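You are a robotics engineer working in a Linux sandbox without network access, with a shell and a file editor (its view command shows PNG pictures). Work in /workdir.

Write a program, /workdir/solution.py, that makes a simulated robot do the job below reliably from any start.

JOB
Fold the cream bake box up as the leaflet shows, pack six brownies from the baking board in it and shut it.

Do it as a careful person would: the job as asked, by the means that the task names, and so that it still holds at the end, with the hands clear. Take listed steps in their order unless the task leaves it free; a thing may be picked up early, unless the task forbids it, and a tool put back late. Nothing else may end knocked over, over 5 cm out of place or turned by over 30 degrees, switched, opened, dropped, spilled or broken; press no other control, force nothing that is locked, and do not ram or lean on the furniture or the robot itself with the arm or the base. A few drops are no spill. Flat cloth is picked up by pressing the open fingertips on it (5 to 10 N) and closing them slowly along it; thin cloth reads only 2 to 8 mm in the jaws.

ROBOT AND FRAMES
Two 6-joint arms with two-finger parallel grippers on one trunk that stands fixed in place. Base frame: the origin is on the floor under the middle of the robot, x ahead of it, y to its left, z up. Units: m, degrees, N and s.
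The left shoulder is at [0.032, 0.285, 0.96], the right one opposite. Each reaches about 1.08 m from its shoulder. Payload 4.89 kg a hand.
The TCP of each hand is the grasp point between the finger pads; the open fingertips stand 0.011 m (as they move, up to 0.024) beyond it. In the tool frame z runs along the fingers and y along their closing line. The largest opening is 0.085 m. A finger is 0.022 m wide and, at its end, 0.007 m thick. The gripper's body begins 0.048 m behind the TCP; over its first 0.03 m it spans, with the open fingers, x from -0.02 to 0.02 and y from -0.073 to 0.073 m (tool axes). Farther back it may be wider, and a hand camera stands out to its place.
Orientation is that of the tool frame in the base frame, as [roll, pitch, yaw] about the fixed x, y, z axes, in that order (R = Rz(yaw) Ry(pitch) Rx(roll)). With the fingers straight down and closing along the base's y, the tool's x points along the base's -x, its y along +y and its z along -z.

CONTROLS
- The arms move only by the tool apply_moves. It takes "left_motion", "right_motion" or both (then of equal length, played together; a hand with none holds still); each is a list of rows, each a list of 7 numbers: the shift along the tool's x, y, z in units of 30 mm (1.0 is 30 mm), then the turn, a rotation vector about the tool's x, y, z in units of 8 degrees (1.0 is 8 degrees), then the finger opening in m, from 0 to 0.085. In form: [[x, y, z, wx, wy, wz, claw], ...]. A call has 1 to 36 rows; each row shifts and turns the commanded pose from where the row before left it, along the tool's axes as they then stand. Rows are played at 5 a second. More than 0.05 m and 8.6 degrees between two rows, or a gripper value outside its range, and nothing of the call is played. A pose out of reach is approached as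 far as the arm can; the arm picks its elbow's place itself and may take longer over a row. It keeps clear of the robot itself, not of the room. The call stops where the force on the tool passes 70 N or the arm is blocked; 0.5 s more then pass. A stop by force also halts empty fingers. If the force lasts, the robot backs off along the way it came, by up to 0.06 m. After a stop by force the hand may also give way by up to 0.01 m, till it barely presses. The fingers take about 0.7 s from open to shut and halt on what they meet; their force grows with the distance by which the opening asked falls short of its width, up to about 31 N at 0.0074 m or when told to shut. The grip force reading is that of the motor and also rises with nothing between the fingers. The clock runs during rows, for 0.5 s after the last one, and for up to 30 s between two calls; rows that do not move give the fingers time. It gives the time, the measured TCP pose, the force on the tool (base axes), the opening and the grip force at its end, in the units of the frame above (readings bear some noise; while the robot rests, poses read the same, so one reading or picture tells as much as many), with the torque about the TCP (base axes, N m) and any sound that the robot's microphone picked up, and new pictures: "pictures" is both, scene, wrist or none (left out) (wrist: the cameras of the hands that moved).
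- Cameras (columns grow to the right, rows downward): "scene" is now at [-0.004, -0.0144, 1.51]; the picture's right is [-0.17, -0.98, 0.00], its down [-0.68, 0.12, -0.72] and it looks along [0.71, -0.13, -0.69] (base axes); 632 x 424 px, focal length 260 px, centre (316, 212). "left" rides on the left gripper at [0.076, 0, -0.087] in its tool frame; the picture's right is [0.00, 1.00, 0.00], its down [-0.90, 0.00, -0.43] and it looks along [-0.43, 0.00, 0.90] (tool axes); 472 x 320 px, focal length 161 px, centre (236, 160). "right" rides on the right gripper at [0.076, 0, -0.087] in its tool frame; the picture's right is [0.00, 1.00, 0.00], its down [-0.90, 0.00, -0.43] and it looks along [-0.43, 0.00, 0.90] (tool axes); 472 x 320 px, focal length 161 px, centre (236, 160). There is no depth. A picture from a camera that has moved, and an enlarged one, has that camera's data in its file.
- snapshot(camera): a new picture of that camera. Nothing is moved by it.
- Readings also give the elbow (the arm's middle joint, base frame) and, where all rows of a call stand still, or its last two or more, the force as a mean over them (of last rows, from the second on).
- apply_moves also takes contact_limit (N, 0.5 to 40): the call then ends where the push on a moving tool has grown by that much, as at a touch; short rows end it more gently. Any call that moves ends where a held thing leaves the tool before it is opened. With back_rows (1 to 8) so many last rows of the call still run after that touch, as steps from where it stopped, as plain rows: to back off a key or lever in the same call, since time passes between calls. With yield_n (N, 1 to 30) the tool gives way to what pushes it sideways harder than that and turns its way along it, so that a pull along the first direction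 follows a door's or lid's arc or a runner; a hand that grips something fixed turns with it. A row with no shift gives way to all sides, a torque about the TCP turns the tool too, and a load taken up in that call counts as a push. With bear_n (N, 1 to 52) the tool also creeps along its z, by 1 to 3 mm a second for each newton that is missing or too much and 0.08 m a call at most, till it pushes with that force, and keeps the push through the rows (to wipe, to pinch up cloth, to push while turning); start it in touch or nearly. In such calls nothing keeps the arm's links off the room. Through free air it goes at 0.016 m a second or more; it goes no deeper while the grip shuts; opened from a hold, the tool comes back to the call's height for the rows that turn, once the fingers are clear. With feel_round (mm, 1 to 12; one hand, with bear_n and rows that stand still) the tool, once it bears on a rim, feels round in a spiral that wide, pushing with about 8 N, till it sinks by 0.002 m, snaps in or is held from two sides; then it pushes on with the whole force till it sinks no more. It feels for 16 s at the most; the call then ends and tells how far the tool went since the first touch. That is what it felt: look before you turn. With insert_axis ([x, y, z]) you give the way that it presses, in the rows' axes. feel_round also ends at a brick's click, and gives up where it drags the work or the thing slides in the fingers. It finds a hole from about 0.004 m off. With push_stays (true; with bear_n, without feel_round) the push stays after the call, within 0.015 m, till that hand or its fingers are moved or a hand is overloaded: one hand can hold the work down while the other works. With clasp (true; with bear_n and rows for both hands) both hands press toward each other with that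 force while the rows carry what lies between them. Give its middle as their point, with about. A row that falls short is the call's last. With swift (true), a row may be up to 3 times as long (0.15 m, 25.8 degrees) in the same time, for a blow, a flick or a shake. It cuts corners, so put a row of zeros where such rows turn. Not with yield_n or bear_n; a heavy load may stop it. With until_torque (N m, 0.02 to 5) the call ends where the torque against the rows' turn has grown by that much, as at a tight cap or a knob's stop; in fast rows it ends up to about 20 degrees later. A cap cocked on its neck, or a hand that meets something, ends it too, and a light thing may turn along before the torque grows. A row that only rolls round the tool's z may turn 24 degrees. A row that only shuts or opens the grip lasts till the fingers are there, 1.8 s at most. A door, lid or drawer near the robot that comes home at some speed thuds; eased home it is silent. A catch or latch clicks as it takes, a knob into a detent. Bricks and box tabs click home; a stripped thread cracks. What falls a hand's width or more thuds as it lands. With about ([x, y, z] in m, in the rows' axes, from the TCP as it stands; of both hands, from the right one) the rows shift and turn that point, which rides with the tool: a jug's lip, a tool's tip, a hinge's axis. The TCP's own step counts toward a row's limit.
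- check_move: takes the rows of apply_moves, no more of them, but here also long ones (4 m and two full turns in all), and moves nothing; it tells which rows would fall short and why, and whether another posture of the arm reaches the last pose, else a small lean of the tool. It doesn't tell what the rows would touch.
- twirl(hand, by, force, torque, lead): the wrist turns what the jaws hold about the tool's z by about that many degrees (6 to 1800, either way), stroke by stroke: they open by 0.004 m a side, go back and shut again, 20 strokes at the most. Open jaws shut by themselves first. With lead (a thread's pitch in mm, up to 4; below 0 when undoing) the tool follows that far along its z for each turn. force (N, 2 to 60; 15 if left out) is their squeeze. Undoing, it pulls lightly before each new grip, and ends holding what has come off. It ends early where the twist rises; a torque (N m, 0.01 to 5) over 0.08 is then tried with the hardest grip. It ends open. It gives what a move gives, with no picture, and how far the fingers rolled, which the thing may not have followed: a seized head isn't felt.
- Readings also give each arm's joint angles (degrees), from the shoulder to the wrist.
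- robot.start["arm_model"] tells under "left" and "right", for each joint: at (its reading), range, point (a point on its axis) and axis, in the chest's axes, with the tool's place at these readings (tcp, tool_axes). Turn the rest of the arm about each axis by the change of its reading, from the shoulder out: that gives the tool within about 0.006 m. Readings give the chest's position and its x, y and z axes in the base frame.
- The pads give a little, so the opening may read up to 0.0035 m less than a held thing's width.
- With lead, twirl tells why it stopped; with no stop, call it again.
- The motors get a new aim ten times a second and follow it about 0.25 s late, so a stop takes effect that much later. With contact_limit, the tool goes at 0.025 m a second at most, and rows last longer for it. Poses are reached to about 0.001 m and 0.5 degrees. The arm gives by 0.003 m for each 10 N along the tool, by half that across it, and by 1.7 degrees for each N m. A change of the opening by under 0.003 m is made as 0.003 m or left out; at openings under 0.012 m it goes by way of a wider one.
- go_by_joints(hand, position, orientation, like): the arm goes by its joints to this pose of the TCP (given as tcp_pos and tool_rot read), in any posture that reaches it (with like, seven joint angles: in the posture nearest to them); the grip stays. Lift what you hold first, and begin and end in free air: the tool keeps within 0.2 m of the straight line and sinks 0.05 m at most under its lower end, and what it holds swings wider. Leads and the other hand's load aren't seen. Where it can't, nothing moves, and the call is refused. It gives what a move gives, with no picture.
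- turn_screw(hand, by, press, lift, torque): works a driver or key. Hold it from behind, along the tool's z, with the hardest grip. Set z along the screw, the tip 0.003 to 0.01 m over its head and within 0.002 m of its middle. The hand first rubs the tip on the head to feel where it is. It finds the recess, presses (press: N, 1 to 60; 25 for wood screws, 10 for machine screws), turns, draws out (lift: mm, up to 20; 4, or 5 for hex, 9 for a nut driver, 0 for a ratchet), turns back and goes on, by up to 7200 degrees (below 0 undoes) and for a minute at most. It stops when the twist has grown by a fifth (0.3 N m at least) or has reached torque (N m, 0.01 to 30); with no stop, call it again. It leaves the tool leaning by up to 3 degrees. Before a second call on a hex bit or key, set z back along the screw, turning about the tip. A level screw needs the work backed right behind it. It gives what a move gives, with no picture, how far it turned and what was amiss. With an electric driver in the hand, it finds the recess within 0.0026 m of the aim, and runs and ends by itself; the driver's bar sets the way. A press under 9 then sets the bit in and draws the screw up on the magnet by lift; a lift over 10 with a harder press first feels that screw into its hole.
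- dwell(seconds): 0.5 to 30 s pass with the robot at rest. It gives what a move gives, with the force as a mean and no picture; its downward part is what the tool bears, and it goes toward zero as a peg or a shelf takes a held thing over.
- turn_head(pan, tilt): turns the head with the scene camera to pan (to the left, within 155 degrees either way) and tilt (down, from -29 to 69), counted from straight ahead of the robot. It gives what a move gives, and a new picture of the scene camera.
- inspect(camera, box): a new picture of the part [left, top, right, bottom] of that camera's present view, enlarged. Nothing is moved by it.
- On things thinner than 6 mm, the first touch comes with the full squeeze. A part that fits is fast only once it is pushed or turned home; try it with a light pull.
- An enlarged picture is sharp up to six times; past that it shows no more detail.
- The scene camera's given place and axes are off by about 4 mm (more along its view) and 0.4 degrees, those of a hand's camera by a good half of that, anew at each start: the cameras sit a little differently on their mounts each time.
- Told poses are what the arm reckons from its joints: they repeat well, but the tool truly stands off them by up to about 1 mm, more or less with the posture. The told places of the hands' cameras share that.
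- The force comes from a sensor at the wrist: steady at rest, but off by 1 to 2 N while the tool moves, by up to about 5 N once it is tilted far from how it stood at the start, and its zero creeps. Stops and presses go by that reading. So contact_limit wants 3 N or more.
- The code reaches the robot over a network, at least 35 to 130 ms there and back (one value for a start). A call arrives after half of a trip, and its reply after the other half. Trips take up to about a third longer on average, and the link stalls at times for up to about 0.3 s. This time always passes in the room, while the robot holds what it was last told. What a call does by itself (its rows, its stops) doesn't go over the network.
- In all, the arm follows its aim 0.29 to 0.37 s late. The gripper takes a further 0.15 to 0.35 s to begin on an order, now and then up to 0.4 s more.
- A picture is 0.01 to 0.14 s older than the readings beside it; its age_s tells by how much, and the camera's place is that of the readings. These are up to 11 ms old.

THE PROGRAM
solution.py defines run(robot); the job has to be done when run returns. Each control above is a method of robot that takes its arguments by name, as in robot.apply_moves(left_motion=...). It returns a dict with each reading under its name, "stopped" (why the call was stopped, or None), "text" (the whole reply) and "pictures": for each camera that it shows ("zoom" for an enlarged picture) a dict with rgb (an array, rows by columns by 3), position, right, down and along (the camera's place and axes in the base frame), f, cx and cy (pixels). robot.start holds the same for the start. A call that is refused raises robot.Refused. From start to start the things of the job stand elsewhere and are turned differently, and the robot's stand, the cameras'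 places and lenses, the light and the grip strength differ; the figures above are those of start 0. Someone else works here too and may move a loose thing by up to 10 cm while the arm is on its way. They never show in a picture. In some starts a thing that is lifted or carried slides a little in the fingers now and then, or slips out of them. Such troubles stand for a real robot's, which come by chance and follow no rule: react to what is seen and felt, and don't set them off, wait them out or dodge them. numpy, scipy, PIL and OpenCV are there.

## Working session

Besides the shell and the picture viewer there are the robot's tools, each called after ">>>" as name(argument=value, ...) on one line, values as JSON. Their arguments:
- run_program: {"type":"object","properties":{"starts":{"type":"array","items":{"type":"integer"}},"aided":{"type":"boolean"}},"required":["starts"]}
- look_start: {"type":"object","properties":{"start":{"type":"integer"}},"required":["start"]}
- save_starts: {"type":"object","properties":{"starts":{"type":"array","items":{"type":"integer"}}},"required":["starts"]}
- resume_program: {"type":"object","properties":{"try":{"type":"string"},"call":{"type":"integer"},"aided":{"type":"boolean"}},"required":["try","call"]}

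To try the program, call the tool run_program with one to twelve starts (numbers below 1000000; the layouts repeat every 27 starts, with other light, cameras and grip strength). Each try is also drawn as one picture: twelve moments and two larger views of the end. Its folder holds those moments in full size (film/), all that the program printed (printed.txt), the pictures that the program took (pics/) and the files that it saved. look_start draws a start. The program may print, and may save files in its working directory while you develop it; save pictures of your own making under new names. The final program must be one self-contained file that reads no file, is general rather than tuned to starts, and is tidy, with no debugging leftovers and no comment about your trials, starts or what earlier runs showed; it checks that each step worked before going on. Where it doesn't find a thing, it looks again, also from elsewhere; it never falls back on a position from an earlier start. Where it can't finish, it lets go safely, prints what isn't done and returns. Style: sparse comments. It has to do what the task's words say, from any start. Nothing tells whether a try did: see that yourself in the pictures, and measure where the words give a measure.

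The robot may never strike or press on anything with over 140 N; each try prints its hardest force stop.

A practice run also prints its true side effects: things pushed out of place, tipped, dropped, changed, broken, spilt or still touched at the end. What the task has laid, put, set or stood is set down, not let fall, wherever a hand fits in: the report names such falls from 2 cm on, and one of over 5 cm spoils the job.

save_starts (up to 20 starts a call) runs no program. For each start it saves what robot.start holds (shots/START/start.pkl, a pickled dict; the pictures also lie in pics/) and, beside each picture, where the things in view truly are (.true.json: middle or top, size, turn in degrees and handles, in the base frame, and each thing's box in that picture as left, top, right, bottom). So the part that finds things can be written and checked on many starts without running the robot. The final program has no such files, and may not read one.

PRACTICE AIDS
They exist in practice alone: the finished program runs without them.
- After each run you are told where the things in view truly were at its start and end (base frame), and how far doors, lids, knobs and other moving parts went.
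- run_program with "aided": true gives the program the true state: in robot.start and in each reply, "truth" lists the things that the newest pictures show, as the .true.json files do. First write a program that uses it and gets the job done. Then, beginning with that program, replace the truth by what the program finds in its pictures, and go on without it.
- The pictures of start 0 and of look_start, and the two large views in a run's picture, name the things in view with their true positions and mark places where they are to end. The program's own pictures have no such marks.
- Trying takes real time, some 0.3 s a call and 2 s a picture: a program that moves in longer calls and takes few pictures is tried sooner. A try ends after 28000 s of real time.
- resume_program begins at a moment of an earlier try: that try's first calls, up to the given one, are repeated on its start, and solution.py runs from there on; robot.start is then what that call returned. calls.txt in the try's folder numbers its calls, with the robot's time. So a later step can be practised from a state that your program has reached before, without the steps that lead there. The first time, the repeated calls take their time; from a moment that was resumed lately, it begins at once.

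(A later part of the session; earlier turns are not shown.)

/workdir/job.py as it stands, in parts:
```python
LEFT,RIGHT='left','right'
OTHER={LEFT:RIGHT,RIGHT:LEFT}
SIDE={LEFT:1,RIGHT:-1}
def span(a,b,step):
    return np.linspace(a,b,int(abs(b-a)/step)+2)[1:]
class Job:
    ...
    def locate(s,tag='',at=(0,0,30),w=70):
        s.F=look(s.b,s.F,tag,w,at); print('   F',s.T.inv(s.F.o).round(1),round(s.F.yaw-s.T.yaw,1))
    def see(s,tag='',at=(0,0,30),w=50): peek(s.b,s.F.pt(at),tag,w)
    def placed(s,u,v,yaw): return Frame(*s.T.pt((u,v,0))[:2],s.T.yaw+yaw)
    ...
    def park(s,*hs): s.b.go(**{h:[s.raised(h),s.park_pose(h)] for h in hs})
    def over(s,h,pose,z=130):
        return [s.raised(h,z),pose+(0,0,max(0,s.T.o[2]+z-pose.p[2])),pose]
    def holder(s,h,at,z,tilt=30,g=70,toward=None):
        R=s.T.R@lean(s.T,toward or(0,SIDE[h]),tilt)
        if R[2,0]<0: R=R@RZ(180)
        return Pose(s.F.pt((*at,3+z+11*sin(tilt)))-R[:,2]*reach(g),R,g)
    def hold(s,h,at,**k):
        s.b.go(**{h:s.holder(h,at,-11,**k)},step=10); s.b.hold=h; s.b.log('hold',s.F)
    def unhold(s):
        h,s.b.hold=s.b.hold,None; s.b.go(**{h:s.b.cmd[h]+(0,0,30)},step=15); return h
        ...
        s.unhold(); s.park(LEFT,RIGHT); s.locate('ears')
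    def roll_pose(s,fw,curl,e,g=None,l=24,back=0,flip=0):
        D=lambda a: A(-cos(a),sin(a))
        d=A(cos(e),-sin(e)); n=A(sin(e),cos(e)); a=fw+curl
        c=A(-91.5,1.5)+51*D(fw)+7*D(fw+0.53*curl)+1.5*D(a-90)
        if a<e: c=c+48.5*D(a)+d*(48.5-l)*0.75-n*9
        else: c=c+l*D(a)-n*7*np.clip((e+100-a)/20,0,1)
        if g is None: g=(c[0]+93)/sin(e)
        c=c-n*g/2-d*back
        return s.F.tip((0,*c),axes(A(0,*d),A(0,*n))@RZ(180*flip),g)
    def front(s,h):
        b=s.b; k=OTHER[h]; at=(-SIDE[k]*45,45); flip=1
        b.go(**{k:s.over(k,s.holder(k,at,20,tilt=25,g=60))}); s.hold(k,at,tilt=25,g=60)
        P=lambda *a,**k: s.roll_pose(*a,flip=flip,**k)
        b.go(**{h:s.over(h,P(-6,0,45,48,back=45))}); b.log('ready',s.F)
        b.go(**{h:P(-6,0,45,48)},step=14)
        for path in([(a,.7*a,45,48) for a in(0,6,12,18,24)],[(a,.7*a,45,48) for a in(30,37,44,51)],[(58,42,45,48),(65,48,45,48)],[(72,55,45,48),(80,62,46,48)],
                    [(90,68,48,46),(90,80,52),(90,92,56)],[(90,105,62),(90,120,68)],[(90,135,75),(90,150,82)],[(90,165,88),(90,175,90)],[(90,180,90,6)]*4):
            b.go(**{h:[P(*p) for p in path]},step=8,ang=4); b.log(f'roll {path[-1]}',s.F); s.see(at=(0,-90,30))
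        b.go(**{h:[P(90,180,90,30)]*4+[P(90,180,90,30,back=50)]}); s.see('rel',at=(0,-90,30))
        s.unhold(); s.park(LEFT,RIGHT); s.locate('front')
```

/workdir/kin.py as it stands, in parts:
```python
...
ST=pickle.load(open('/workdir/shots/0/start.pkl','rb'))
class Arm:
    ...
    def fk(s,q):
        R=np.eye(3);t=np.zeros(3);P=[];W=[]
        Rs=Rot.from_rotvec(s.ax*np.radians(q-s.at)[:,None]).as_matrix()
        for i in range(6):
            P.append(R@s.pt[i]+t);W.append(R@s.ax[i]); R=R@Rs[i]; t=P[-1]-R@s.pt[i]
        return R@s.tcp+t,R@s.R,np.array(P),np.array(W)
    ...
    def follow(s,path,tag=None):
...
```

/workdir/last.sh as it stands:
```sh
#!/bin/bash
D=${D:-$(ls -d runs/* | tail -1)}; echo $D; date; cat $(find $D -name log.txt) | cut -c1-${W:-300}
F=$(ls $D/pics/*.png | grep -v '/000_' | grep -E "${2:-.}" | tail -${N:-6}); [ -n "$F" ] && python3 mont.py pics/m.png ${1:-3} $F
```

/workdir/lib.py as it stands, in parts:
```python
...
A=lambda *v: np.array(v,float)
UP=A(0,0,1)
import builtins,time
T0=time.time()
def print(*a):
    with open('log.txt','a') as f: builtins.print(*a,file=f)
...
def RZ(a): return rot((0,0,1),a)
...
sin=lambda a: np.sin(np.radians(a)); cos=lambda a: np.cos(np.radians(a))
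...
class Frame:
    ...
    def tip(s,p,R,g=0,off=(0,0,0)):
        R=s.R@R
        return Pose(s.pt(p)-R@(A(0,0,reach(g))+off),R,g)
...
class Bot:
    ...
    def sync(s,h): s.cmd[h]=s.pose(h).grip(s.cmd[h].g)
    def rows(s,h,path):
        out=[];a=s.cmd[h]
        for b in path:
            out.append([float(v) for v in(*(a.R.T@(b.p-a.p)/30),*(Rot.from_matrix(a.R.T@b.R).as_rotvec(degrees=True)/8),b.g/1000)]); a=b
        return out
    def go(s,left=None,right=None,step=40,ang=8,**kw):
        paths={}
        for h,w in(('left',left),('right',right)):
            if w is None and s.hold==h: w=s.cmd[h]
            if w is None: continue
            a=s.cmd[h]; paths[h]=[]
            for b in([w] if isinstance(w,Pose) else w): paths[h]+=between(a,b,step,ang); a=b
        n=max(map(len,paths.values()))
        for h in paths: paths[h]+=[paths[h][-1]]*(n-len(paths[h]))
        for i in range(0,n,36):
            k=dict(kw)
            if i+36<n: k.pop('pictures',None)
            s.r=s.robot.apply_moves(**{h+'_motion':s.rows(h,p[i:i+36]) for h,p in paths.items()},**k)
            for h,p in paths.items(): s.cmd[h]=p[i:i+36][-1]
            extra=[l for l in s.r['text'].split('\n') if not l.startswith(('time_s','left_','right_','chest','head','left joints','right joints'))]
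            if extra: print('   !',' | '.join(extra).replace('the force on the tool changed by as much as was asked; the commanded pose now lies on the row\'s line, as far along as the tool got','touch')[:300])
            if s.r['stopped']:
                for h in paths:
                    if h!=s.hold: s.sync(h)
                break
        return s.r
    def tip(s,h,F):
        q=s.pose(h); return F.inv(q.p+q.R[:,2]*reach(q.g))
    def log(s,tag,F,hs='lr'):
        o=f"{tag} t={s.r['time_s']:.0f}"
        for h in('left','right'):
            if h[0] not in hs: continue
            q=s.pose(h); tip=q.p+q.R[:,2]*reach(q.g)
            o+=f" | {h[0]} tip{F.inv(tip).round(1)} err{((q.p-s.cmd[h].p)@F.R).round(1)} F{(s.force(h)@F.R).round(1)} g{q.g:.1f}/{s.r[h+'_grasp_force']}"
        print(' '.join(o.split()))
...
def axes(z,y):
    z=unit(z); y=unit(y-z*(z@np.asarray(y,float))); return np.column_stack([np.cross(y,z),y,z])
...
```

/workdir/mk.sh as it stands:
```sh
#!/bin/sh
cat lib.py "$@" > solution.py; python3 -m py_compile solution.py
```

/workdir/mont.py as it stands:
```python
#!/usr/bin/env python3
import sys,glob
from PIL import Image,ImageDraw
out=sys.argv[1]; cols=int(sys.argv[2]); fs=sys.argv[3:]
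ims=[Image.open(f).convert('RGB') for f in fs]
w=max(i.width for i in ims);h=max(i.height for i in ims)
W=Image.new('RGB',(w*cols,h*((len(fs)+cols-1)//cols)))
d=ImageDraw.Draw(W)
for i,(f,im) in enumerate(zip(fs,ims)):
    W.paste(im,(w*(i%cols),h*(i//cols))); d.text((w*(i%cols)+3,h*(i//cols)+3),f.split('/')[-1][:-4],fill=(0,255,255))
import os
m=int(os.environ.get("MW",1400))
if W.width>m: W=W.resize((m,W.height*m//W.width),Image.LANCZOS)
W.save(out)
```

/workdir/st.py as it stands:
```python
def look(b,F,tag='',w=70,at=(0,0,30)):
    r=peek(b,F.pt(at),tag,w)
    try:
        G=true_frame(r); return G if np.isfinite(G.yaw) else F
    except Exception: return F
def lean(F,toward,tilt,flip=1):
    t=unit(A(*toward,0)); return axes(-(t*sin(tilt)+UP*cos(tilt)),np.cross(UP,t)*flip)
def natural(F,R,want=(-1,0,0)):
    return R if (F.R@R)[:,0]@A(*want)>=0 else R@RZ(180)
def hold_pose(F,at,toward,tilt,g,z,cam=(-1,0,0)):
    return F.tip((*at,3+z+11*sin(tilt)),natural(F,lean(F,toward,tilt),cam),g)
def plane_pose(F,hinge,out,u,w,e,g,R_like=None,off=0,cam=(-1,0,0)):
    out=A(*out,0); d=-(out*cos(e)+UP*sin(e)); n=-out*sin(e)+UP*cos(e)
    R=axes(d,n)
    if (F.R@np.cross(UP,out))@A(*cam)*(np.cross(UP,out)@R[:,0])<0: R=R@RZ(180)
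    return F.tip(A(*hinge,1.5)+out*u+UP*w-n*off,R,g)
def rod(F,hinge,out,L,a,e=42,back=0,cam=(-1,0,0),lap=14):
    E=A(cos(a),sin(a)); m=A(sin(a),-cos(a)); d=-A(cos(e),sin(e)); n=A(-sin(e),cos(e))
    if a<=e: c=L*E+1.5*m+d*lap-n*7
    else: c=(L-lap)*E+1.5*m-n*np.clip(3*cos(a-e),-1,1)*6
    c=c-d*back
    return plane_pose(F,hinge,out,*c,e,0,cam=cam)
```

```bash
cd /workdir && W=260 N=15 bash last.sh 5
```

```text
runs/014_start2
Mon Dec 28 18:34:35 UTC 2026
hold t=53 | l tip[-4.9 42.3 7.1] err[0.3 0.4 9.8] F[ 3.4 -2.7 21.8] g72.0/8.5 | r tip[300.3 -15.3 199.7] err[ 0.3 -0.5 0.3] F[-0.4 -0.2 -0.1] g70.1/0.1
creased t=61 | l tip[-5.7 42.8 7.1] err[-0.4 0.9 9.9] F[-0.3 -1.8 21.5] g72.0/8.3 | r tip[ 55. -49.7 29.9] err[3.3 0.3 4. ] F[ 6.7 -0.7 4.3] g0.0/25.8
  peek top box[0.631, 0.098, 0.741],-90.0,0 rs=138 rfe=-7 bw=0 ls=71 fw=-0 rbe=-7 lbe=-1 wt=0
  peek side 2 box[0.631, 0.098, 0.741],-90.0,0 bw=0 rs=71 ls=71 rfe=-1 lbe=-1 rbe=-1 fw=-0 lfe=-1
V t=70 | l tip[-5.6 42.8 7.1] err[-0.3 0.9 9.9] F[ 0.1 -1.8 21.6] g72.0/8.5 | r tip[ 89.4 -64.9 22.6] err[-0.6 -0.7 1.3] F[-1.6 -1.5 0.3] g49.6/0.4
squeeze t=72 | l tip[-5.6 42.9 7.1] err[-0.3 1. 9.9] F[ 0.2 -2. 21.2] g72.0/8.6 | r tip[ 89.8 -64.1 22.9] err[-0.2 0.1 1.6] F[-0.6 0.3 0.5] g10.0/0.2
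  peek  box[0.631, 0.097, 0.741],-90.0,0 rfe=170 rs=72 bw=0 ls=71 lbe=-1 fw=-0 rbe=-1 wt=0
  peek rest box[0.631, 0.097, 0.741],-90.0,0 rfe=92 bw=0 rs=70 ls=71 lbe=-1 rbe=-1 fw=-0 wt=0
V t=81 | l tip[-5.5 43. 7.1] err[-0.2 1. 9.9] F[ 0.2 -1.6 20.8] g72.0/8.3 | r tip[90. 63.6 22.4] err[-0. -0.5 1.1] F[-1. 0.8 0.1] g49.6/0.1
squeeze t=82 | l tip[-5.5 43.1 7.1] err[-0.2 1.1 9.9] F[ 0.3 -1.5 21.4] g72.0/8.4 | r tip[89.6 63.6 22.5] err[-0.4 -0.5 1.2] F[-1.1 0.4 -0.2] g10.0/0.2
  peek  box[0.631, 0.097, 0.741],-90.0,0 rbe=170 rs=72 bw=0 ls=71 lbe=-1 rfe=92 fw=-0 rlw=0
  peek rest box[0.631, 0.097, 0.741],-90.0,0 rbe=92 bw=0 rs=71 ls=71 lbe=-1 rfe=92 fw=-0 lfe=-1
   ! stopped in row 2 (left hand): the held thing left the tool; the commanded pose is now the measured one
hold t=95 | l tip[-300. -15.2 200.7] err[ 0.3 -0.2 0.9] F[ 0.4 0.2 -0.9] g69.1/0.0 | r tip[ 4.2 43.2 6.9] err[-0.8 1.2 9.7] F[-0.9 -2.3 16.5] g71.6/4.9
V t=102 | l tip[-89.6 63.5 22.1] err[ 0.6 -0.6 0.7] F[ 0.8 1.2 -0.9] g50.4/0.2 | r tip[ 4.2 43.1 6.8] err[-0.8 1.1 9.6] F[-0.2 -1.5 16.6] g71.6/5.6
squeeze t=104 | l tip[-89.8 63.2 21.8] err[ 0.2 -0.9 0.5] F[ 0.1 1.2 -1.5] g8.9/0.9 | r tip[ 4.1 43.2 6.8] err[-0.9 1.2 9.6] F[-0.1 -1.5 16.7] g71.6/5.9
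  peek  box[0.631, 0.098, 0.741],-90.0,0 lbe=171 ls=75 rbe=91 bw=0 rs=71 rfe=92 fw=-0 llw=0
  peek rest box[0.631, 0.098, 0.741],-90.0,0 lbe=94 rbe=91 bw=0 ls=71 rs=71 rfe=92 fw=-0 l=-0
V t=113 | l tip[-89.7 -64.7 22.5] err[ 0.4 -0.6 1.2] F[ 1.2 -0.9 -1.1] g49.6/0.1 | r tip[ 4.2 43. 6.9] err[-0.8 1. 9.7] F[-2.2 -1.4 16.4] g71.6/4.4
squeeze t=115 | l tip[-90. -64.8 22.3] err[ 0.1 -0.8 1. ] F[-0.4 0.8 -1.5] g10.0/1.5 | r tip[ 4.2 43. 6.9] err[-0.8 1. 9.7] F[-2.3 -1.3 16.6] g71.6/5.1
  peek  box[0.631, 0.098, 0.741],-90.0,0 lfe=168 ls=74 rbe=91 bw=0 lbe=94 rs=71 fw=-0 wt=0
  peek rest box[0.631, 0.098, 0.741],-90.0,0 lfe=91 rbe=91 bw=0 lbe=94 ls=71 rs=71 rfe=92 fw=-0
   ! stopped in row 2 (right hand): the held thing left the tool; the commanded pose is now the measured one
  peek ears box[0.631, 0.097, 0.742],-90.0,0 rs=71 ls=71 rfe=92 lfe=91 rbe=91 lbe=94 rlw=0
   F [16.   0.3  0. ] -90.0
hold t=128 | l tip[-44. 44.3 9.2] err[ 1.7 -0.6 11.2] F[ 4. -7.9 24.8] g66.0/6.2 | r tip[300.6 -16.2 200.2] err[ 0.3 -0.2 0.1] F[-0.2 -0.5 -0.3] g70.1/0.0
ready t=133 | l tip[-44.2 44.7 9. ] err[ 1.4 -0.2 11.3] F[ 3.1 -6.4 25.4] g64.8/6.6 | r tip[ 1.4 -239.9 -15.3] err[ 1.4 -0.5 0.3] F[ 0.3 1.6 -1.1] g48.0/0.0
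   ! right hand out of reach, approached as far as the arm can: row 2 (row 2: the arm would meet the robot's body; short by 0.008 m and 0.0 degrees)
roll (24, 16.799999999999997, 45, 48) t=137 | l tip[-44.3 45. 9.2] err[ 1.3 0.1 11.3] F[ 2.9 -5.4 24.7] g65.3/7.8 | r tip[ 0.5 -214.2 42.7] err[ 0.5 -22.2 22.4] F[ 0.5 1.2 -1.3] g48.0/0.0
  peek  box[0.62, 0.132, 0.741],-92.0,0 lbe=114 bw=0 iw=1 ls=92 rbe=91 wt=1 fw=-1 rs=71
roll (51, 35.699999999999996, 45, 48) t=139 | l tip[-44.3 45. 9.2] err[ 1.3 0.1 11.3] F[ 2.5 -5.5 24.4] g65.3/7.4 | r tip[ 1.1 -172.8 72.7] err[ 1.1 -22. 23. ] F[ 0.2 1.6 -1.5] g48.0/0.1
  peek  box[0.62, 0.132, 0.741],-92.0,0 lbe=114 bw=0 ls=92 rbe=91 iw=1 wt=1 rfe=91 fw=-1
roll (65, 48, 45, 48) t=141 | l tip[-44.3 45. 9.2] err[ 1.3 0.1 11.3] F[ 2.3 -5.6 24.4] g65.3/7.5 | r tip[ 0.8 -148.6 78.2] err[ 0.8 -21.7 22.7] F[ 0.3 1.5 -1.2] g48.0/0.1
  peek  box[0.62, 0.132, 0.741],-92.0,0 lbe=114 bw=0 ls=92 rfe=91 rbe=91 wt=1 iw=1 fw=-1
roll (80, 62, 46, 48) t=143 | l tip[-44.4 45. 9.1] err[ 1.2 0.1 11.2] F[ 2.4 -5. 24.1] g65.3/7.6 | r tip[ 0.2 -120. 79. ] err[ 0.2 -22.1 22.5] F[ 0.4 1.8 -1.5] g48.0/0.1
  peek  box[0.62, 0.132, 0.741],-92.0,0 lbe=115 bw=0 rfe=91 ls=92 rbe=91 fw=-1 wt=1 iw=1
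roll (90, 92, 56) t=145 | l tip[-44.4 44.9 9.1] err[ 1.2 -0. 11.2] F[ 2.6 -5.7 24.1] g65.3/7.7 | r tip[ 0.2 -99.2 70.5] err[ 0.1 -21.6 22.9] F[ 0.1 1.6 -0.9] g37.9/0.0
  peek  box[0.62, 0.132, 0.741],-92.0,0 lbe=115 rfe=91 bw=0 ls=92 rbe=91 fw=-1 wt=1 lfe=91
roll (90, 120, 68) t=146 | l tip[-44.4 44.9 9. ] err[ 1.2 -0. 11.1] F[ 2.3 -5.6 24.1] g65.3/7.9 | r tip[ 0.2 -100.6 62.2] err[ 0.2 -22.3 23.2] F[ 0.6 0.8 -0.3] g31.6/0.0
  peek  box[0.62, 0.132, 0.741],-92.0,0 lbe=115 rfe=91 bw=0 ls=92 rbe=91 fw=-1 wt=1 lfe=91
roll (90, 150, 82) t=148 | l tip[-44.3 44.8 8.9] err[ 1.3 -0.1 11. ] F[ 2.7 -5.6 23.9] g65.3/7.5 | r tip[ 0.6 -103.4 54.9] err[ 0.6 -21.3 22.7] F[ 0.1 0.2 -0.6] g21.6/0.2
  peek  box[0.621, 0.132, 0.741],-92.0,0 lbe=116 rfe=91 bw=0 ls=92 fw=-1 rbe=91 wt=1 lfe=91
roll (90, 175, 90) t=150 | l tip[-44.4 44.8 8.9] err[ 1.2 -0.1 11. ] F[ 2.4 -5.9 23.8] g65.3/7.6 | r tip[ 0.7 -108.7 51.3] err[ 0.7 -21.7 22.9] F[-0.4 -0.1 0. ] g11.5/0.1
  peek  box[0.621, 0.132, 0.741],-92.0,0 lbe=116 rfe=86 bw=0 ls=92 fw=-1 rbe=91 wt=1 lfe=91
roll (90, 180, 90, 6) t=152 | l tip[-44.4 44.8 8.8] err[ 1.2 -0.1 10.9] F[ 2.2 -5.8 23.7] g65.3/7.1 | r tip[ 0.1 -108. 50.7] err[ 0.1 -22. 22.8] F[-0.5 0. 0.1] g5.6/0.0
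  peek  box[0.621, 0.132, 0.741],-92.0,0 lbe=116 rfe=83 bw=0 ls=92 fw=-1 rbe=91 wt=1 lfe=91
  peek rel box[0.621, 0.133, 0.741],-92.0,0 lbe=116 bw=0 ls=92 rbe=91 rfe=81 rs=71 fw=-1 wt=1
   ! stopped in row 2 (left hand): the held thing left the tool; the commanded pose is now the measured one
  peek front box[0.621, 0.133, 0.741],-92.0,0 ls=71 lfe=91 lbe=94 rs=71 rfe=81 rbe=91 fw=-1
   F [ 6.1 35.7  0. ] -92.7
230.83188152313232
```

```bash
cd /workdir
cat > e10.py <<'E'
def chk(b,h,path):
    r=b.robot.check_move(**{h+'_motion':b.rows(h,path)})
    return ' '.join(r['text'].split())[:260]
def run(robot):
    j=Job(robot,Frame(615,97,0)); b=j.b; j.park(LEFT,RIGHT)
    for edge,yc in((605,60),(605,160),(605,260),(680,260)):
        j.T=Frame(edge,yc,0); j.F=j.placed(15,0,-90)
        for e in(45,52,60):
            P=lambda *a,**k: j.roll_pose(*a,flip=1,**k)
            path=[P(-6,0,e,48,back=30)+(0,0,100),P(-6,0,e,48,back=30),P(-6,0,e,48),P(20,14,e,48),P(44,30,e,48),P(90,68,e,46),P(90,180,90,6)]
            print(edge,yc,e,chk(b,RIGHT,path))
        print('   short',chk(b,RIGHT,[P(35,0,45,48,back=20)+(0,0,60),P(35,0,45,48,back=20),P(44,30,45,48),P(90,68,48,46)]))
E
sh mk.sh st.py job.py e10.py
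```

```text
(no output)
```

>>> run_program(starts=[2], aided=true)

```text
start 2: the program ran to its end; ended at 4 s after 17 calls; force stops 0; side effects: none; picture: runs/015_start2/film.png
truly, at the start (base frame, m): cream bake box middle [0.767, 0.048, 0.741], turned -14.0 degrees; brownie middle [0.909, -0.24, 0.761], turned 155.0 degrees; cream bake box inside top [0.768, 0.05, 0.743], turned -14.0 degrees; brownie middle [0.874, -0.315, 0.761], turned 155.0 degrees; brownie middle [0.77, -0.359, 0.761], turned 158.0 degrees; brownie middle [0.839, -0.39, 0.761], turned 155.0 degrees; brownie middle [0.805, -0.283, 0.761], turned 153.0 degrees; brownie middle [0.839, -0.208, 0.761], turned 151.0 degrees; cream bake box left side middle [0.659, 0.075, 0.741], turned to 0.0 degrees (shut 90.0, open 0.0); cream bake box left back ear middle [0.687, 0.189, 0.741], turned to 0.0 degrees (shut 90.0, open 0.0); cream bake box back wall middle [0.796, 0.162, 0.741], turned to -0.0 degrees (shut 90.0, open 0.0); cream bake box left front ear middle [0.63, -0.039, 0.741], turned to -0.0 degrees (shut 90.0, open 0.0); cream bake box left lid wing middle [0.725, 0.299, 0.741], turned to 0.0 degrees (shut 90.0, open 0.0); cream bake box lid middle [0.823, 0.271, 0.741], turned to 0.0 degrees (shut 90.0, open 0.0); cream bake box front wall middle [0.739, -0.065, 0.741], turned to -0.0 degrees (shut 90.0, open 0.0); cream bake box wall top middle [0.732, -0.093, 0.741], turned to -0.0 degrees (shut 90.0, open 0.0)
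truly, at the end (base frame, m): cream bake box middle [0.767, 0.048, 0.741], turned -14.0 degrees; brownie middle [0.909, -0.24, 0.761], turned 155.0 degrees; cream bake box inside top [0.768, 0.05, 0.743], turned -14.0 degrees; brownie middle [0.874, -0.315, 0.761], turned 155.0 degrees; brownie middle [0.77, -0.359, 0.761], turned 158.0 degrees; brownie middle [0.839, -0.39, 0.761], turned 155.0 degrees; brownie middle [0.805, -0.283, 0.761], turned 153.0 degrees; brownie middle [0.839, -0.208, 0.761], turned 151.0 degrees; cream bake box inner wall middle [0.725, -0.121, 0.741], turned to 0.0 degrees (shut 90.0, open 0.0); cream bake box left lid wing middle [0.725, 0.299, 0.741], turned to 0.0 degrees (shut 90.0, open 0.0); cream bake box wall top middle [0.732, -0.093, 0.741], turned to -0.0 degrees (shut 90.0, open 0.0); cream bake box left front ear middle [0.63, -0.039, 0.741], turned to -0.0 degrees (shut 90.0, open 0.0); cream bake box front wall middle [0.739, -0.065, 0.741], turned to -0.0 degrees (shut 90.0, open 0.0); cream bake box left back ear middle [0.687, 0.189, 0.741], turned to 0.0 degrees (shut 90.0, open 0.0); cream bake box lid flap middle [0.849, 0.375, 0.741], turned to 0.0 degrees (shut 90.0, open 0.0); baking board middle [0.839, -0.299, 0.745], turned 155.0 degrees
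truly, parts that move: cream bake box left side turns from 90 (shut) to 0 (open) degrees: 0 at the start, 0 to 0 on the way, 0 at the end; cream bake box left back ear turns from 90 (shut) to 0 (open) degrees: 0 at the start, 0 to 0 on the way, 0 at the end; cream bake box back wall turns from 90 (shut) to 0 (open) degrees: -0 at the start, -0 to -0 on the way, -0 at the end; cream bake box left front ear turns from 90 (shut) to 0 (open) degrees: -0 at the start, -0 to -0 on the way, -0 at the end; cream bake box left lid wing turns from 90 (shut) to 0 (open) degrees: 0 at the start, 0 to 0 on the way, 0 at the end; cream bake box lid turns from 90 (shut) to 0 (open) degrees: 0 at the start, 0 to 0 on the way, 0 at the end; cream bake box front wall turns from 90 (shut) to 0 (open) degrees: -0 at the start, -0 to -0 on the way, -0 at the end; cream bake box wall top turns from 90 (shut) to 0 (open) degrees: -0 at the start, -0 to -0 on the way, -0 at the end
```

```bash
cd /workdir && W=300 N=15 bash last.sh 5
```

```text
runs/015_start2
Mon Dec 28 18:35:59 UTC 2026
605 60 45 right hand would fall short: row 2, 3 (row 2: the arm would meet the robot's body; short by 0.003 m and 0.0 degrees; another posture of the arm reaches the last pose)
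605 60 52 every row is in reach
605 60 60 every row is in reach
   short every row is in reach
605 160 45 right hand would fall short: row 3 (row 3: the arm would meet the robot's body; short by 0.024 m and 0.0 degrees; another posture of the arm reaches the last pose)
605 160 52 every row is in reach
605 160 60 every row is in reach
   short every row is in reach
605 260 45 right hand would fall short: row 1, 2, 3, 4 (row 1: the arm would meet the other arm; short by 0.036 m and 7.0 degrees; another posture of the arm reaches the last pose)
605 260 52 right hand would fall short: row 2, 3, 4 (row 2: the arm would meet the other arm; short by 0.099 m and 0.0 degrees; another posture of the arm reaches the last pose)
605 260 60 every row is in reach
   short right hand would fall short: row 2 (row 2: the arm would meet the other arm; short by 0.061 m and 1.0 degrees; another posture of the arm reaches the last pose)
680 260 45 every row is in reach
680 260 52 every row is in reach
680 260 60 every row is in reach
   short every row is in reach
```

View /workdir/runs/014_start2/film.png

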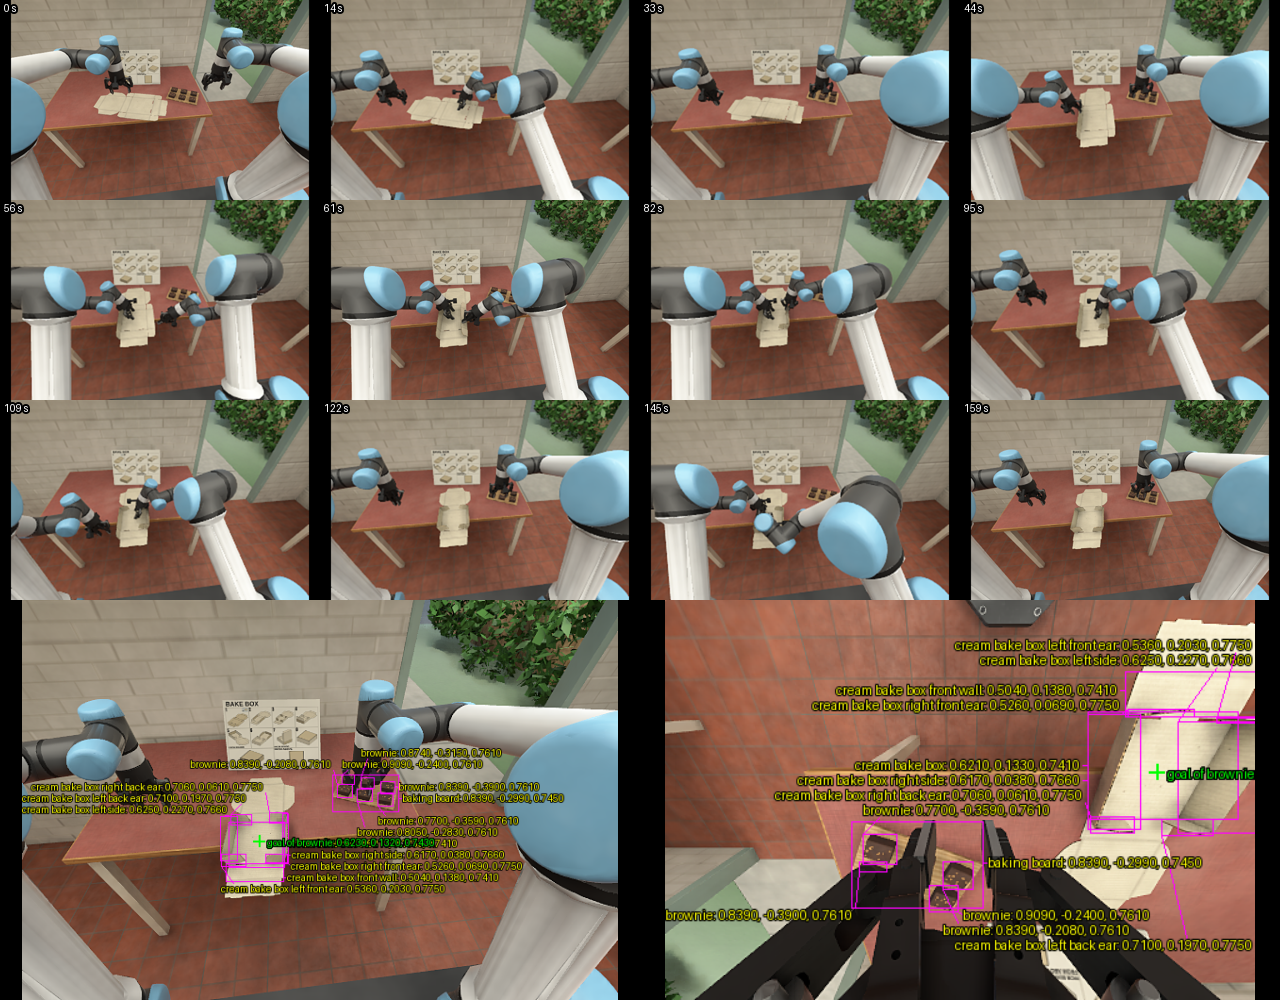

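```bash
cd /workdir && python3 - <<'E'
s=open('job.py').read()
s=s.replace("back=0,flip=0):\n        D=","back=0,side=1):\n        D=")
s=s.replace("return s.F.tip((0,*c),axes(A(0,*d),A(0,*n))@RZ(180*flip),g)","c=c-d*4\n        return s.F.tip((0,*c),axes(A(0,*d)*cos(25)+A(side*sin(25),0,0),A(0,*n))@RZ(180),g)")
s=s.replace("at=(-SIDE[k]*45,45); flip=1","at=(0,27)").replace("tilt=25,g=60","tilt=25,g=44")
s=s.replace("flip=flip,**k","side=SIDE[h],**k")
s=s.replace("P(-6,0,45,48,back=45)","P(-6,0,52,48,back=35)").replace("P(-6,0,45,48)","P(-6,0,52,48)").replace(".7*a,45,48",".7*a,52,48")
s=s.replace("[(58,42,45,48),(65,48,45,48)],[(72,55,45,48),(80,62,46,48)]","[(58,42,50,48),(65,48,48,48)],[(72,55,47,48),(80,62,47,48)]")
open('job.py','w').write(s)
s=open('lib.py').read()
s=s.replace("""            if s.r['stopped']:
                for h in paths:
                    if h!=s.hold: s.sync(h)
                break""","""            if s.r['stopped'] or 'out of reach' in s.r['text']:
                for h in paths:
                    if h!=s.hold: s.sync(h)
                break""")
s=s.replace("if extra: print","extra=[l for l in extra if not l.startswith('stops so far')]\n            if extra: print")
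open('lib.py','w').write(s)
E
cat > e9.py <<'E'
def run(robot):
    j=Job(robot,Frame(615,97,0))
    j.front(RIGHT)
    print(time.time()-T0)
E
sh mk.sh st.py job.py e9.py; sed -n 50,72p runs/014_start2/calls.txt
```

```text
50 106.2 s inspect
51 108.8 s apply_moves
52 113.2 s apply_moves
53 115.0 s apply_moves
54 115.1 s inspect
55 116.7 s apply_moves
56 116.8 s inspect
57 118.1 s apply_moves
58 121.9 s apply_moves
59 122.0 s inspect
60 126.0 s apply_moves
61 128.4 s apply_moves
62 132.8 s apply_moves
63 134.1 s apply_moves
64 136.9 s apply_moves
65 137.0 s inspect
66 139.4 s apply_moves
67 139.5 s inspect
68 141.1 s apply_moves
69 141.2 s inspect
70 143.1 s apply_moves
71 143.2 s inspect
72 144.8 s apply_moves
```

>>> resume_program(try="014_start2", call=59, aided=true)

```text
start 2: the program ran to its end; ended at 161 s after 28 calls; force stops 0; side effects: none; picture: runs/016_start2/film.png
truly, at the start (base frame, m): cream bake box middle [0.767, 0.048, 0.741], turned -14.0 degrees; brownie middle [0.909, -0.24, 0.761], turned 155.0 degrees; cream bake box inside top [0.768, 0.05, 0.743], turned -14.0 degrees; brownie middle [0.874, -0.315, 0.761], turned 155.0 degrees; brownie middle [0.77, -0.359, 0.761], turned 158.0 degrees; brownie middle [0.839, -0.39, 0.761], turned 155.0 degrees; brownie middle [0.805, -0.283, 0.761], turned 153.0 degrees; brownie middle [0.839, -0.208, 0.761], turned 151.0 degrees; cream bake box left side middle [0.659, 0.075, 0.741], turned to 0.0 degrees (shut 90.0, open 0.0); cream bake box left back ear middle [0.687, 0.189, 0.741], turned to 0.0 degrees (shut 90.0, open 0.0); cream bake box back wall middle [0.796, 0.162, 0.741], turned to -0.0 degrees (shut 90.0, open 0.0); cream bake box left front ear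 middle [0.63, -0.039, 0.741], turned to -0.0 degrees (shut 90.0, open 0.0); cream bake box left lid wing middle [0.725, 0.299, 0.741], turned to 0.0 degrees (shut 90.0, open 0.0); cream bake box lid middle [0.823, 0.271, 0.741], turned to 0.0 degrees (shut 90.0, open 0.0); cream bake box front wall middle [0.739, -0.065, 0.741], turned to -0.0 degrees (shut 90.0, open 0.0); cream bake box wall top middle [0.732, -0.093, 0.741], turned to -0.0 degrees (shut 90.0, open 0.0)
truly, at the end (base frame, m): cream bake box middle [0.632, 0.098, 0.742], turned -90.0 degrees; brownie middle [0.909, -0.24, 0.761], turned 155.0 degrees; cream bake box inside top [0.633, 0.098, 0.743], turned -90.0 degrees; brownie middle [0.874, -0.315, 0.761], turned 155.0 degrees; brownie middle [0.77, -0.359, 0.761], turned 158.0 degrees; brownie middle [0.839, -0.39, 0.761], turned 155.0 degrees; brownie middle [0.805, -0.283, 0.761], turned 153.0 degrees; brownie middle [0.839, -0.208, 0.761], turned 151.0 degrees; cream bake box left side middle [0.632, 0.193, 0.766], turned to 71.0 degrees (shut 90.0, open 0.0); cream bake box right side middle [0.631, 0.003, 0.766], turned to 70.8 degrees (shut 90.0, open 0.0); cream bake box left front ear middle [0.544, 0.165, 0.775], turned to 90.7 degrees (shut 90.0, open 0.0); cream bake box right front ear middle [0.544, 0.031, 0.775], turned to 91.5 degrees (shut 90.0, open 0.0); cream bake box right back ear middle [0.719, 0.029, 0.775], turned to 91.2 degrees (shut 90.0, open 0.0); cream bake box left back ear middle [0.718, 0.165, 0.775], turned to 94.0 degrees (shut 90.0, open 0.0); baking board middle [0.839, -0.299, 0.745], turned 155.0 degrees; cream bake box right lid wing middle [0.864, -0.005, 0.742], turned to 0.1 degrees (shut 90.0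, open 0.0)
truly, parts that move: cream bake box left side turns from 90 (shut) to 0 (open) degrees: 0 at the start, 0 to 74.9 on the way, 71 at the end; cream bake box left back ear turns from 90 (shut) to 0 (open) degrees: 0 at the start, -0.8 to 171.5 on the way, 94 at the end; cream bake box back wall turns from 90 (shut) to 0 (open) degrees: -0 at the start, -0.1 to -0 on the way, -0 at the end; cream bake box left front ear turns from 90 (shut) to 0 (open) degrees: -0 at the start, -0.8 to 168.1 on the way, 90.7 at the end; cream bake box left lid wing turns from 90 (shut) to 0 (open) degrees: 0 at the start, 0 to 0 on the way, 0 at the end; cream bake box lid turns from 90 (shut) to 0 (open) degrees: 0 at the start, 0 to 0 on the way, -0 at the end; cream bake box front wall turns from 90 (shut) to 0 (open) degrees: -0 at the start, -0.1 to -0 on the way, -0.1 at the end; cream bake box wall top turns from 90 (shut) to 0 (open) degrees: -0 at the start, -0 to -0 on the way, 0 at the end
```

```bash
cd /workdir && W=260 N=12 bash last.sh 4
```

```text
runs/016_start2
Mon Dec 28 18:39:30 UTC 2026
hold t=128 | l tip[-0.6 28. 7. ] err[-0.5 1. 10.1] F[ 1. -2.3 23. ] g45.1/4.6 | r tip[300.3 -16.1 200.1] err[-0.2 -0.5 0.2] F[-0.4 0.1 -0.6] g70.1/0.0
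   ! right hand out of reach, approached as far as the arm can: row 19 (row 19: the arm would meet the robot's body; short by 0.007 m and 0.0 degrees)
ready t=132 | l tip[-0.6 28.1 6.9] err[-0.5 1.1 10. ] F[ 0.8 -3.5 24.2] g45.1/4.4 | r tip[ 0.9 -236.5 -9.7] err[0. 0. 0.] F[-0.9 1.7 -0.2] g48.0/0.1
   ! right hand out of reach, approached as far as the arm can: row 1 (row 1: the arm would meet the robot's body; short by 0.012 m and 0.0 degrees)
   ! right hand out of reach, approached as far as the arm can: row 1 (row 1: the arm would meet the robot's body; short by 0.008 m and 0.0 degrees)
roll (24, 16.799999999999997, 52, 48) t=134 | l tip[-0.6 28.2 6.9] err[-0.5 1.2 10. ] F[ 1.2 -2.5 24.2] g45.1/5.1 | r tip[ 0.9 -236.4 -9.7] err[0. 0. 0.] F[-0.9 2. -0.1] g48.0/0.1
  peek  box[0.631, 0.097, 0.741],-90.0,0 iw=0 lbe=94 ls=71 bw=-0 rbe=91 wt=0 rs=71 lfe=91
roll (51, 35.699999999999996, 52, 48) t=138 | l tip[-0.6 28.2 6.9] err[-0.5 1.2 10. ] F[ 1. -2.6 24.5] g45.1/5.1 | r tip[ 0.3 -155. 55. ] err[ 0.3 0.7 -0.7] F[-1.4 1.5 -0.4] g48.0/0.0
  peek  box[0.631, 0.097, 0.741],-90.0,0 iw=0 wt=0 lbe=94 fw=-0 ls=71 bw=-0 rbe=91 rfe=92
roll (65, 48, 48, 48) t=140 | l tip[-0.6 28.3 6.9] err[-0.5 1.3 10. ] F[ 1. -2.6 24.3] g45.1/5.1 | r tip[ 0.2 -130.4 59. ] err[ 0.3 0.3 -0.7] F[-1.1 1.6 -0.4] g48.0/0.1
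  peek  box[0.631, 0.097, 0.741],-90.0,0 wt=0 fw=-0 iw=0 lbe=94 rfe=92 ls=71 bw=-0 rbe=91
roll (80, 62, 47, 48) t=142 | l tip[-0.6 28.3 6.9] err[-0.5 1.3 10. ] F[ 0.7 -2.4 24.3] g45.1/5.1 | r tip[ 0.1 -100.8 58.8] err[ 0.2 0.5 -0.7] F[-1.1 1.5 -0.5] g48.0/0.0
  peek  box[0.631, 0.097, 0.741],-90.0,0 fw=-0 rfe=92 wt=0 lbe=94 ls=71 lfe=91 bw=-0 iw=0
roll (90, 92, 56) t=145 | l tip[-0.6 28.3 6.9] err[-0.5 1.3 10. ] F[ 1.2 -2.4 24.1] g45.1/5.1 | r tip[ 0.2 -79. 50.3] err[ 0.2 0.8 -0.6] F[-1.1 1.4 -0.5] g37.9/0.0
  peek  box[0.631, 0.097, 0.741],-90.0,0 rfe=92 fw=-0 lbe=94 lfe=91 wt=0 ls=71 bw=-0 rbe=91
roll (90, 120, 68) t=147 | l tip[-0.7 28.3 6.9] err[-0.6 1.3 10. ] F[ 0.9 -2.2 24.2] g45.1/4.7 | r tip[ -1.1 -79. 40.6] err[-1. 0.9 -2.1] F[-1.3 1. -0.1] g31.6/0.0
  peek  box[0.632, 0.097, 0.741],-90.0,0 rfe=92 fw=-0 lfe=91 lbe=94 wt=0 ls=71 bw=0 rbe=91
roll (90, 150, 82) t=150 | l tip[-0.7 28.4 6.9] err[-0.6 1.4 10. ] F[ 0.8 -2.3 24.2] g45.1/5.1 | r tip[ -0. -81.5 35.1] err[-0. 1.3 -1. ] F[-1.3 0.3 -0.2] g21.6/0.0
  peek  box[0.632, 0.098, 0.741],-90.0,0 rfe=92 fw=-0 lfe=91 lbe=94 wt=0 ls=71 bw=0 rbe=91
roll (90, 175, 90) t=152 | l tip[-0.7 28.4 6.9] err[-0.6 1.4 10. ] F[ 0.6 -2.3 24.1] g45.1/4.9 | r tip[ -0.9 -86.1 31.5] err[-0.8 0.9 -0.9] F[-1.3 0.6 0.6] g12.4/0.1
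  peek  box[0.632, 0.098, 0.741],-90.0,0 rfe=92 fw=-0 lfe=91 wt=0 lbe=94 ls=71 bw=0 rbe=91
roll (90, 180, 90, 6) t=153 | l tip[-0.7 28.5 6.9] err[-0.6 1.4 10. ] F[ 0.8 -2.1 24.2] g45.1/4.8 | r tip[ -0.6 -85.3 30.9] err[-0.5 0.7 -1. ] F[-1.2 0. 0.9] g6.5/0.2
  peek  box[0.632, 0.098, 0.741],-90.0,0 rfe=92 fw=-0 lfe=91 wt=0 lbe=94 ls=71 bw=0 rbe=91
  peek rel box[0.632, 0.098, 0.741],-90.0,0 lbe=94 rfe=92 ls=71 bw=0 rbe=91 lfe=91 fw=-0 rs=71
   ! stopped in row 2 (left hand): the held thing left the tool; the commanded pose is now the measured one
  peek front box[0.632, 0.098, 0.742],-90.0,0 rs=71 ls=71 lfe=91 rfe=92 rbe=91 lbe=94 rlw=0
   F [16.7  0.7  0. ] -90.3
162.44332432746887
```

```bash
cd /workdir && cat > t3.py <<'E'
from kin import *
exec(open('st.py').read()); exec(open('job.py').read())
j=Job.__new__(Job)
j.T=Frame(615,97,0); j.F=j.placed(16,0,-90)
a=Arm(RIGHT)
def show(tag,p):
    a.follow(p); P=a.fk(a.q); print(tag,a.q.round(0),'tcp',P[0].round(0),'\n   ',' '.join(str(x.round(0)) for x in P[2]))
show('oblique fail',j.roll_pose(-6,0,52,48,back=35,side=-1))
show('oblique other side',j.roll_pose(-6,0,52,48,back=35,side=1))
show('straight 45 ok',j.roll_pose(-6,0,45,48,back=45,side=0))
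show('straight 45 fail',j.roll_pose(-6,0,45,48,back=0,side=0))
show('straight 52 ok',j.roll_pose(-6,0,52,48,back=0,side=0))
print(ST['arm_model']['right'])
E
python3 t3.py
```

```text
oblique fail [ 48.  50. 126. 220.  97. -54.] tcp [383.  88. 740.] 
    [  60. -420.  960.] [ -42. -327.  960.] [ 273. -175. 1235.] [ 293. -153.  844.] [200. -68. 844.] [304.  28. 842.]
oblique other side [ 62.  48.  97. 136. 134. -16.] tcp [383. 106. 740.] 
    [  60. -420.  960.] [ -61. -354.  960.] [ 204. -140. 1246.] [313.  61. 928.] [201. 121. 928.] [304. 166. 842.]
straight 45 ok [ 60.  48. 115. 190. 128. -39.] tcp [374.  97. 742.] 
    [  60. -420.  960.] [ -60. -351.  960.] [ 211. -142. 1244.] [268. -44. 869.] [158.  19. 869.] [273.  97. 843.]
straight 45 fail [ 57.  53. 112. 194. 126. -42.] tcp [405.  97. 711.] 
    [  60. -420.  960.] [ -56. -345.  960.] [ 239. -129. 1213.] [293. -46. 834.] [187.  23. 834.] [305.  97. 811.]
straight 52 ok [ 55.  49. 113. 186. 120. -41.] tcp [403.  97. 714.] 
    [  60. -420.  960.] [ -54. -342.  960.] [ 238. -151. 1237.] [307. -50. 864.] [202.  22. 864.] [316.  97. 826.]
{'at': [-16.12, 3.16, 0.0, 100.94, 104.07, 90.0, -16.1], 'range': [[-170.0, 170.0], [-95.0, 112.0], [0.0, 0.0], [2.0, 164.0], [-66.0, 273.0], [-170.0, 170.0], [-175.0, 175.0]], 'point': [[0.06, -0.42, 0.0], [0.0983, -0.2874, 0.0], [0.0983, -0.2874, 0.0], [0.0844, -0.4198, 0.4244], [0.4497, -0.5253, 0.3289], [0.4849, -0.4033, 0.3289], [0.581, -0.4311, 0.2289]], 'axis': [[0.0, 0.0, 1.0], [0.2776, 0.9607, 0.0], [0.0, 0.0, 0.0], [0.2776, 0.9607, 0.0], [-0.2776, -0.9607, 0.0], [-0.9607, 0.2776, 0.0004], [-0.0003, 0.0002, -1.0]], 'slides': [False, False, False, False, False, False, False], 'tcp': [0.5809, -0.431, 0.0868], 'tool_axes': [[-1.0, 0.0003, 0.0003], [0.0003, 1.0, 0.0002], [-0.0003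, 0.0002, -1.0]]}
```

```bash
cd /workdir && python3 - <<'E'
s=open('lib.py').read()
i=s.index("        for i in range(0,n,36):"); k=s.index("    def tip(s,h,F):")
s=s[:i]+'''        i=0
        while i<n:
            s.r=s.robot.apply_moves(**{h+'_motion':s.rows(h,p[i:i+36]) for h,p in paths.items()},**kw)
            for h,p in paths.items(): s.cmd[h]=p[i:i+36][-1]
            extra=[l for l in s.r['text'].split('\\n') if not l.startswith(('time_s','left_','right_','chest','head','left joints','right joints','stops so far'))]
            if extra: print('   !',' | '.join(extra).replace('the force on the tool changed by as much as was asked; the commanded pose now lies on the row\\'s line, as far along as the tool got','touch')[:300])
            why=s.r['stopped']
            if why or 'out of reach' in s.r['text']:
                for h in paths:
                    if h!=s.hold: s.sync(h)
                if why and 'left the tool' in why:
                    k=int(re.search(r'row (\\d+)',s.r['text']).group(1))
                    return s.go(**{h:p[i+k-1:] for h,p in paths.items() if h!=s.hold},step=step,ang=ang,**kw)
                if why and 'contact_limit' in kw and 'changed by' in why: break
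                raise Trouble(why or 'out of reach')
            i+=36
        return s.r
'''+s[k:]
s=s.replace("import builtins,time","import builtins,time,re\nclass Trouble(Exception): pass")
open('lib.py','w').write(s)
s=open('job.py').read()
i=s.index("    def roll_pose(")
s=s[:i]+'''    def roll_pose(s,fw,curl,e,g=None,l=24,back=0,side=1,phi=15):
        D=lambda a: A(-cos(a),sin(a))
        d=A(cos(e),-sin(e)); n=A(sin(e),cos(e)); a=fw+curl
        c=A(-91.5,1.5)+51*D(fw)+7*D(fw+0.53*curl)+1.5*D(a-90)
        if a<e: c=c+48.5*D(a)+d*(48.5-l)*0.9-n*9
        else: c=c+l*D(a)-n*7*np.clip((e+100-a)/20,0,1)
        if g is None: g=(c[0]+93)/sin(e)
        c=c-n*g/2-d*(back+11*sin(phi))
        return s.F.tip((0,*c),axes(A(0,*d)*cos(phi)+A(side*sin(phi),0,0),A(0,*n))@RZ(180),g)
    def front_up(s,h):
        b=s.b; sx=-SIDE[h]; F=s.F
        d=-A(sx*cos(42),0,sin(42)); n=A(-sx*sin(42),0,cos(42)); R=natural(F,axes(d,n),s.T.R@A(-1,0,0))
        P=lambda a,back=0,r=38: F.tip(A(sx*86.5,-91.5-r*cos(a)-1.5*sin(a)-11,1.5+r*sin(a)-1.5*cos(a))+d*(16-back)-n*7,R,0)
        b.go(**{h:s.over(h,P(-12,42))})
        b.go(**{h:[P(-12)]+[P(a) for a in span(-12,85,10)]},step=14); b.log('front up',F); s.see(at=(0,-90,30))
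        b.go(**{h:[P(a) for a in span(85,25,15)]+[P(25,45)]}); s.see(at=(0,-90,30))
    def front(s,h):
        b=s.b; k=OTHER[h]; at=(0,27)
        b.go(**{k:s.over(k,s.holder(k,at,20,tilt=25,g=44))}); s.hold(k,at,tilt=25,g=44)
        s.front_up(h)
        P=lambda *a,**k: s.roll_pose(*a,side=SIDE[h],**k)
        q=P(30,0,52,48,back=35)
        b.go(**{h:[q+s.F.R@A(-SIDE[h]*140,0,20),q]}); b.log('ready',s.F)
        b.go(**{h:P(30,0,52,48)},step=14)
        for path in([(38,4,52,48),(44,14,52,48),(51,27,52,48)],[(58,38,50,48),(65,48,48,48)],[(72,55,47,48),(80,62,47,48)],
                    [(90,68,48,46),(90,80,52),(90,92,56)],[(90,105,62),(90,120,68)],[(90,135,75),(90,150,82)],[(90,165,88),(90,175,90)],[(90,180,90,6)]*4):
            b.go(**{h:[P(*p) for p in path]},step=8,ang=4); b.log(f'roll {path[-1]}',s.F); s.see(at=(0,-90,30))
        b.go(**{h:[P(90,180,90,30)]*4+[P(90,180,90,30,back=50)]}); s.see('rel',at=(0,-90,30))
        s.unhold(); s.park(LEFT,RIGHT); s.locate('front')
'''
open('job.py','w').write(s)
E
sh mk.sh st.py job.py e9.py
```

```text
(no output)
```

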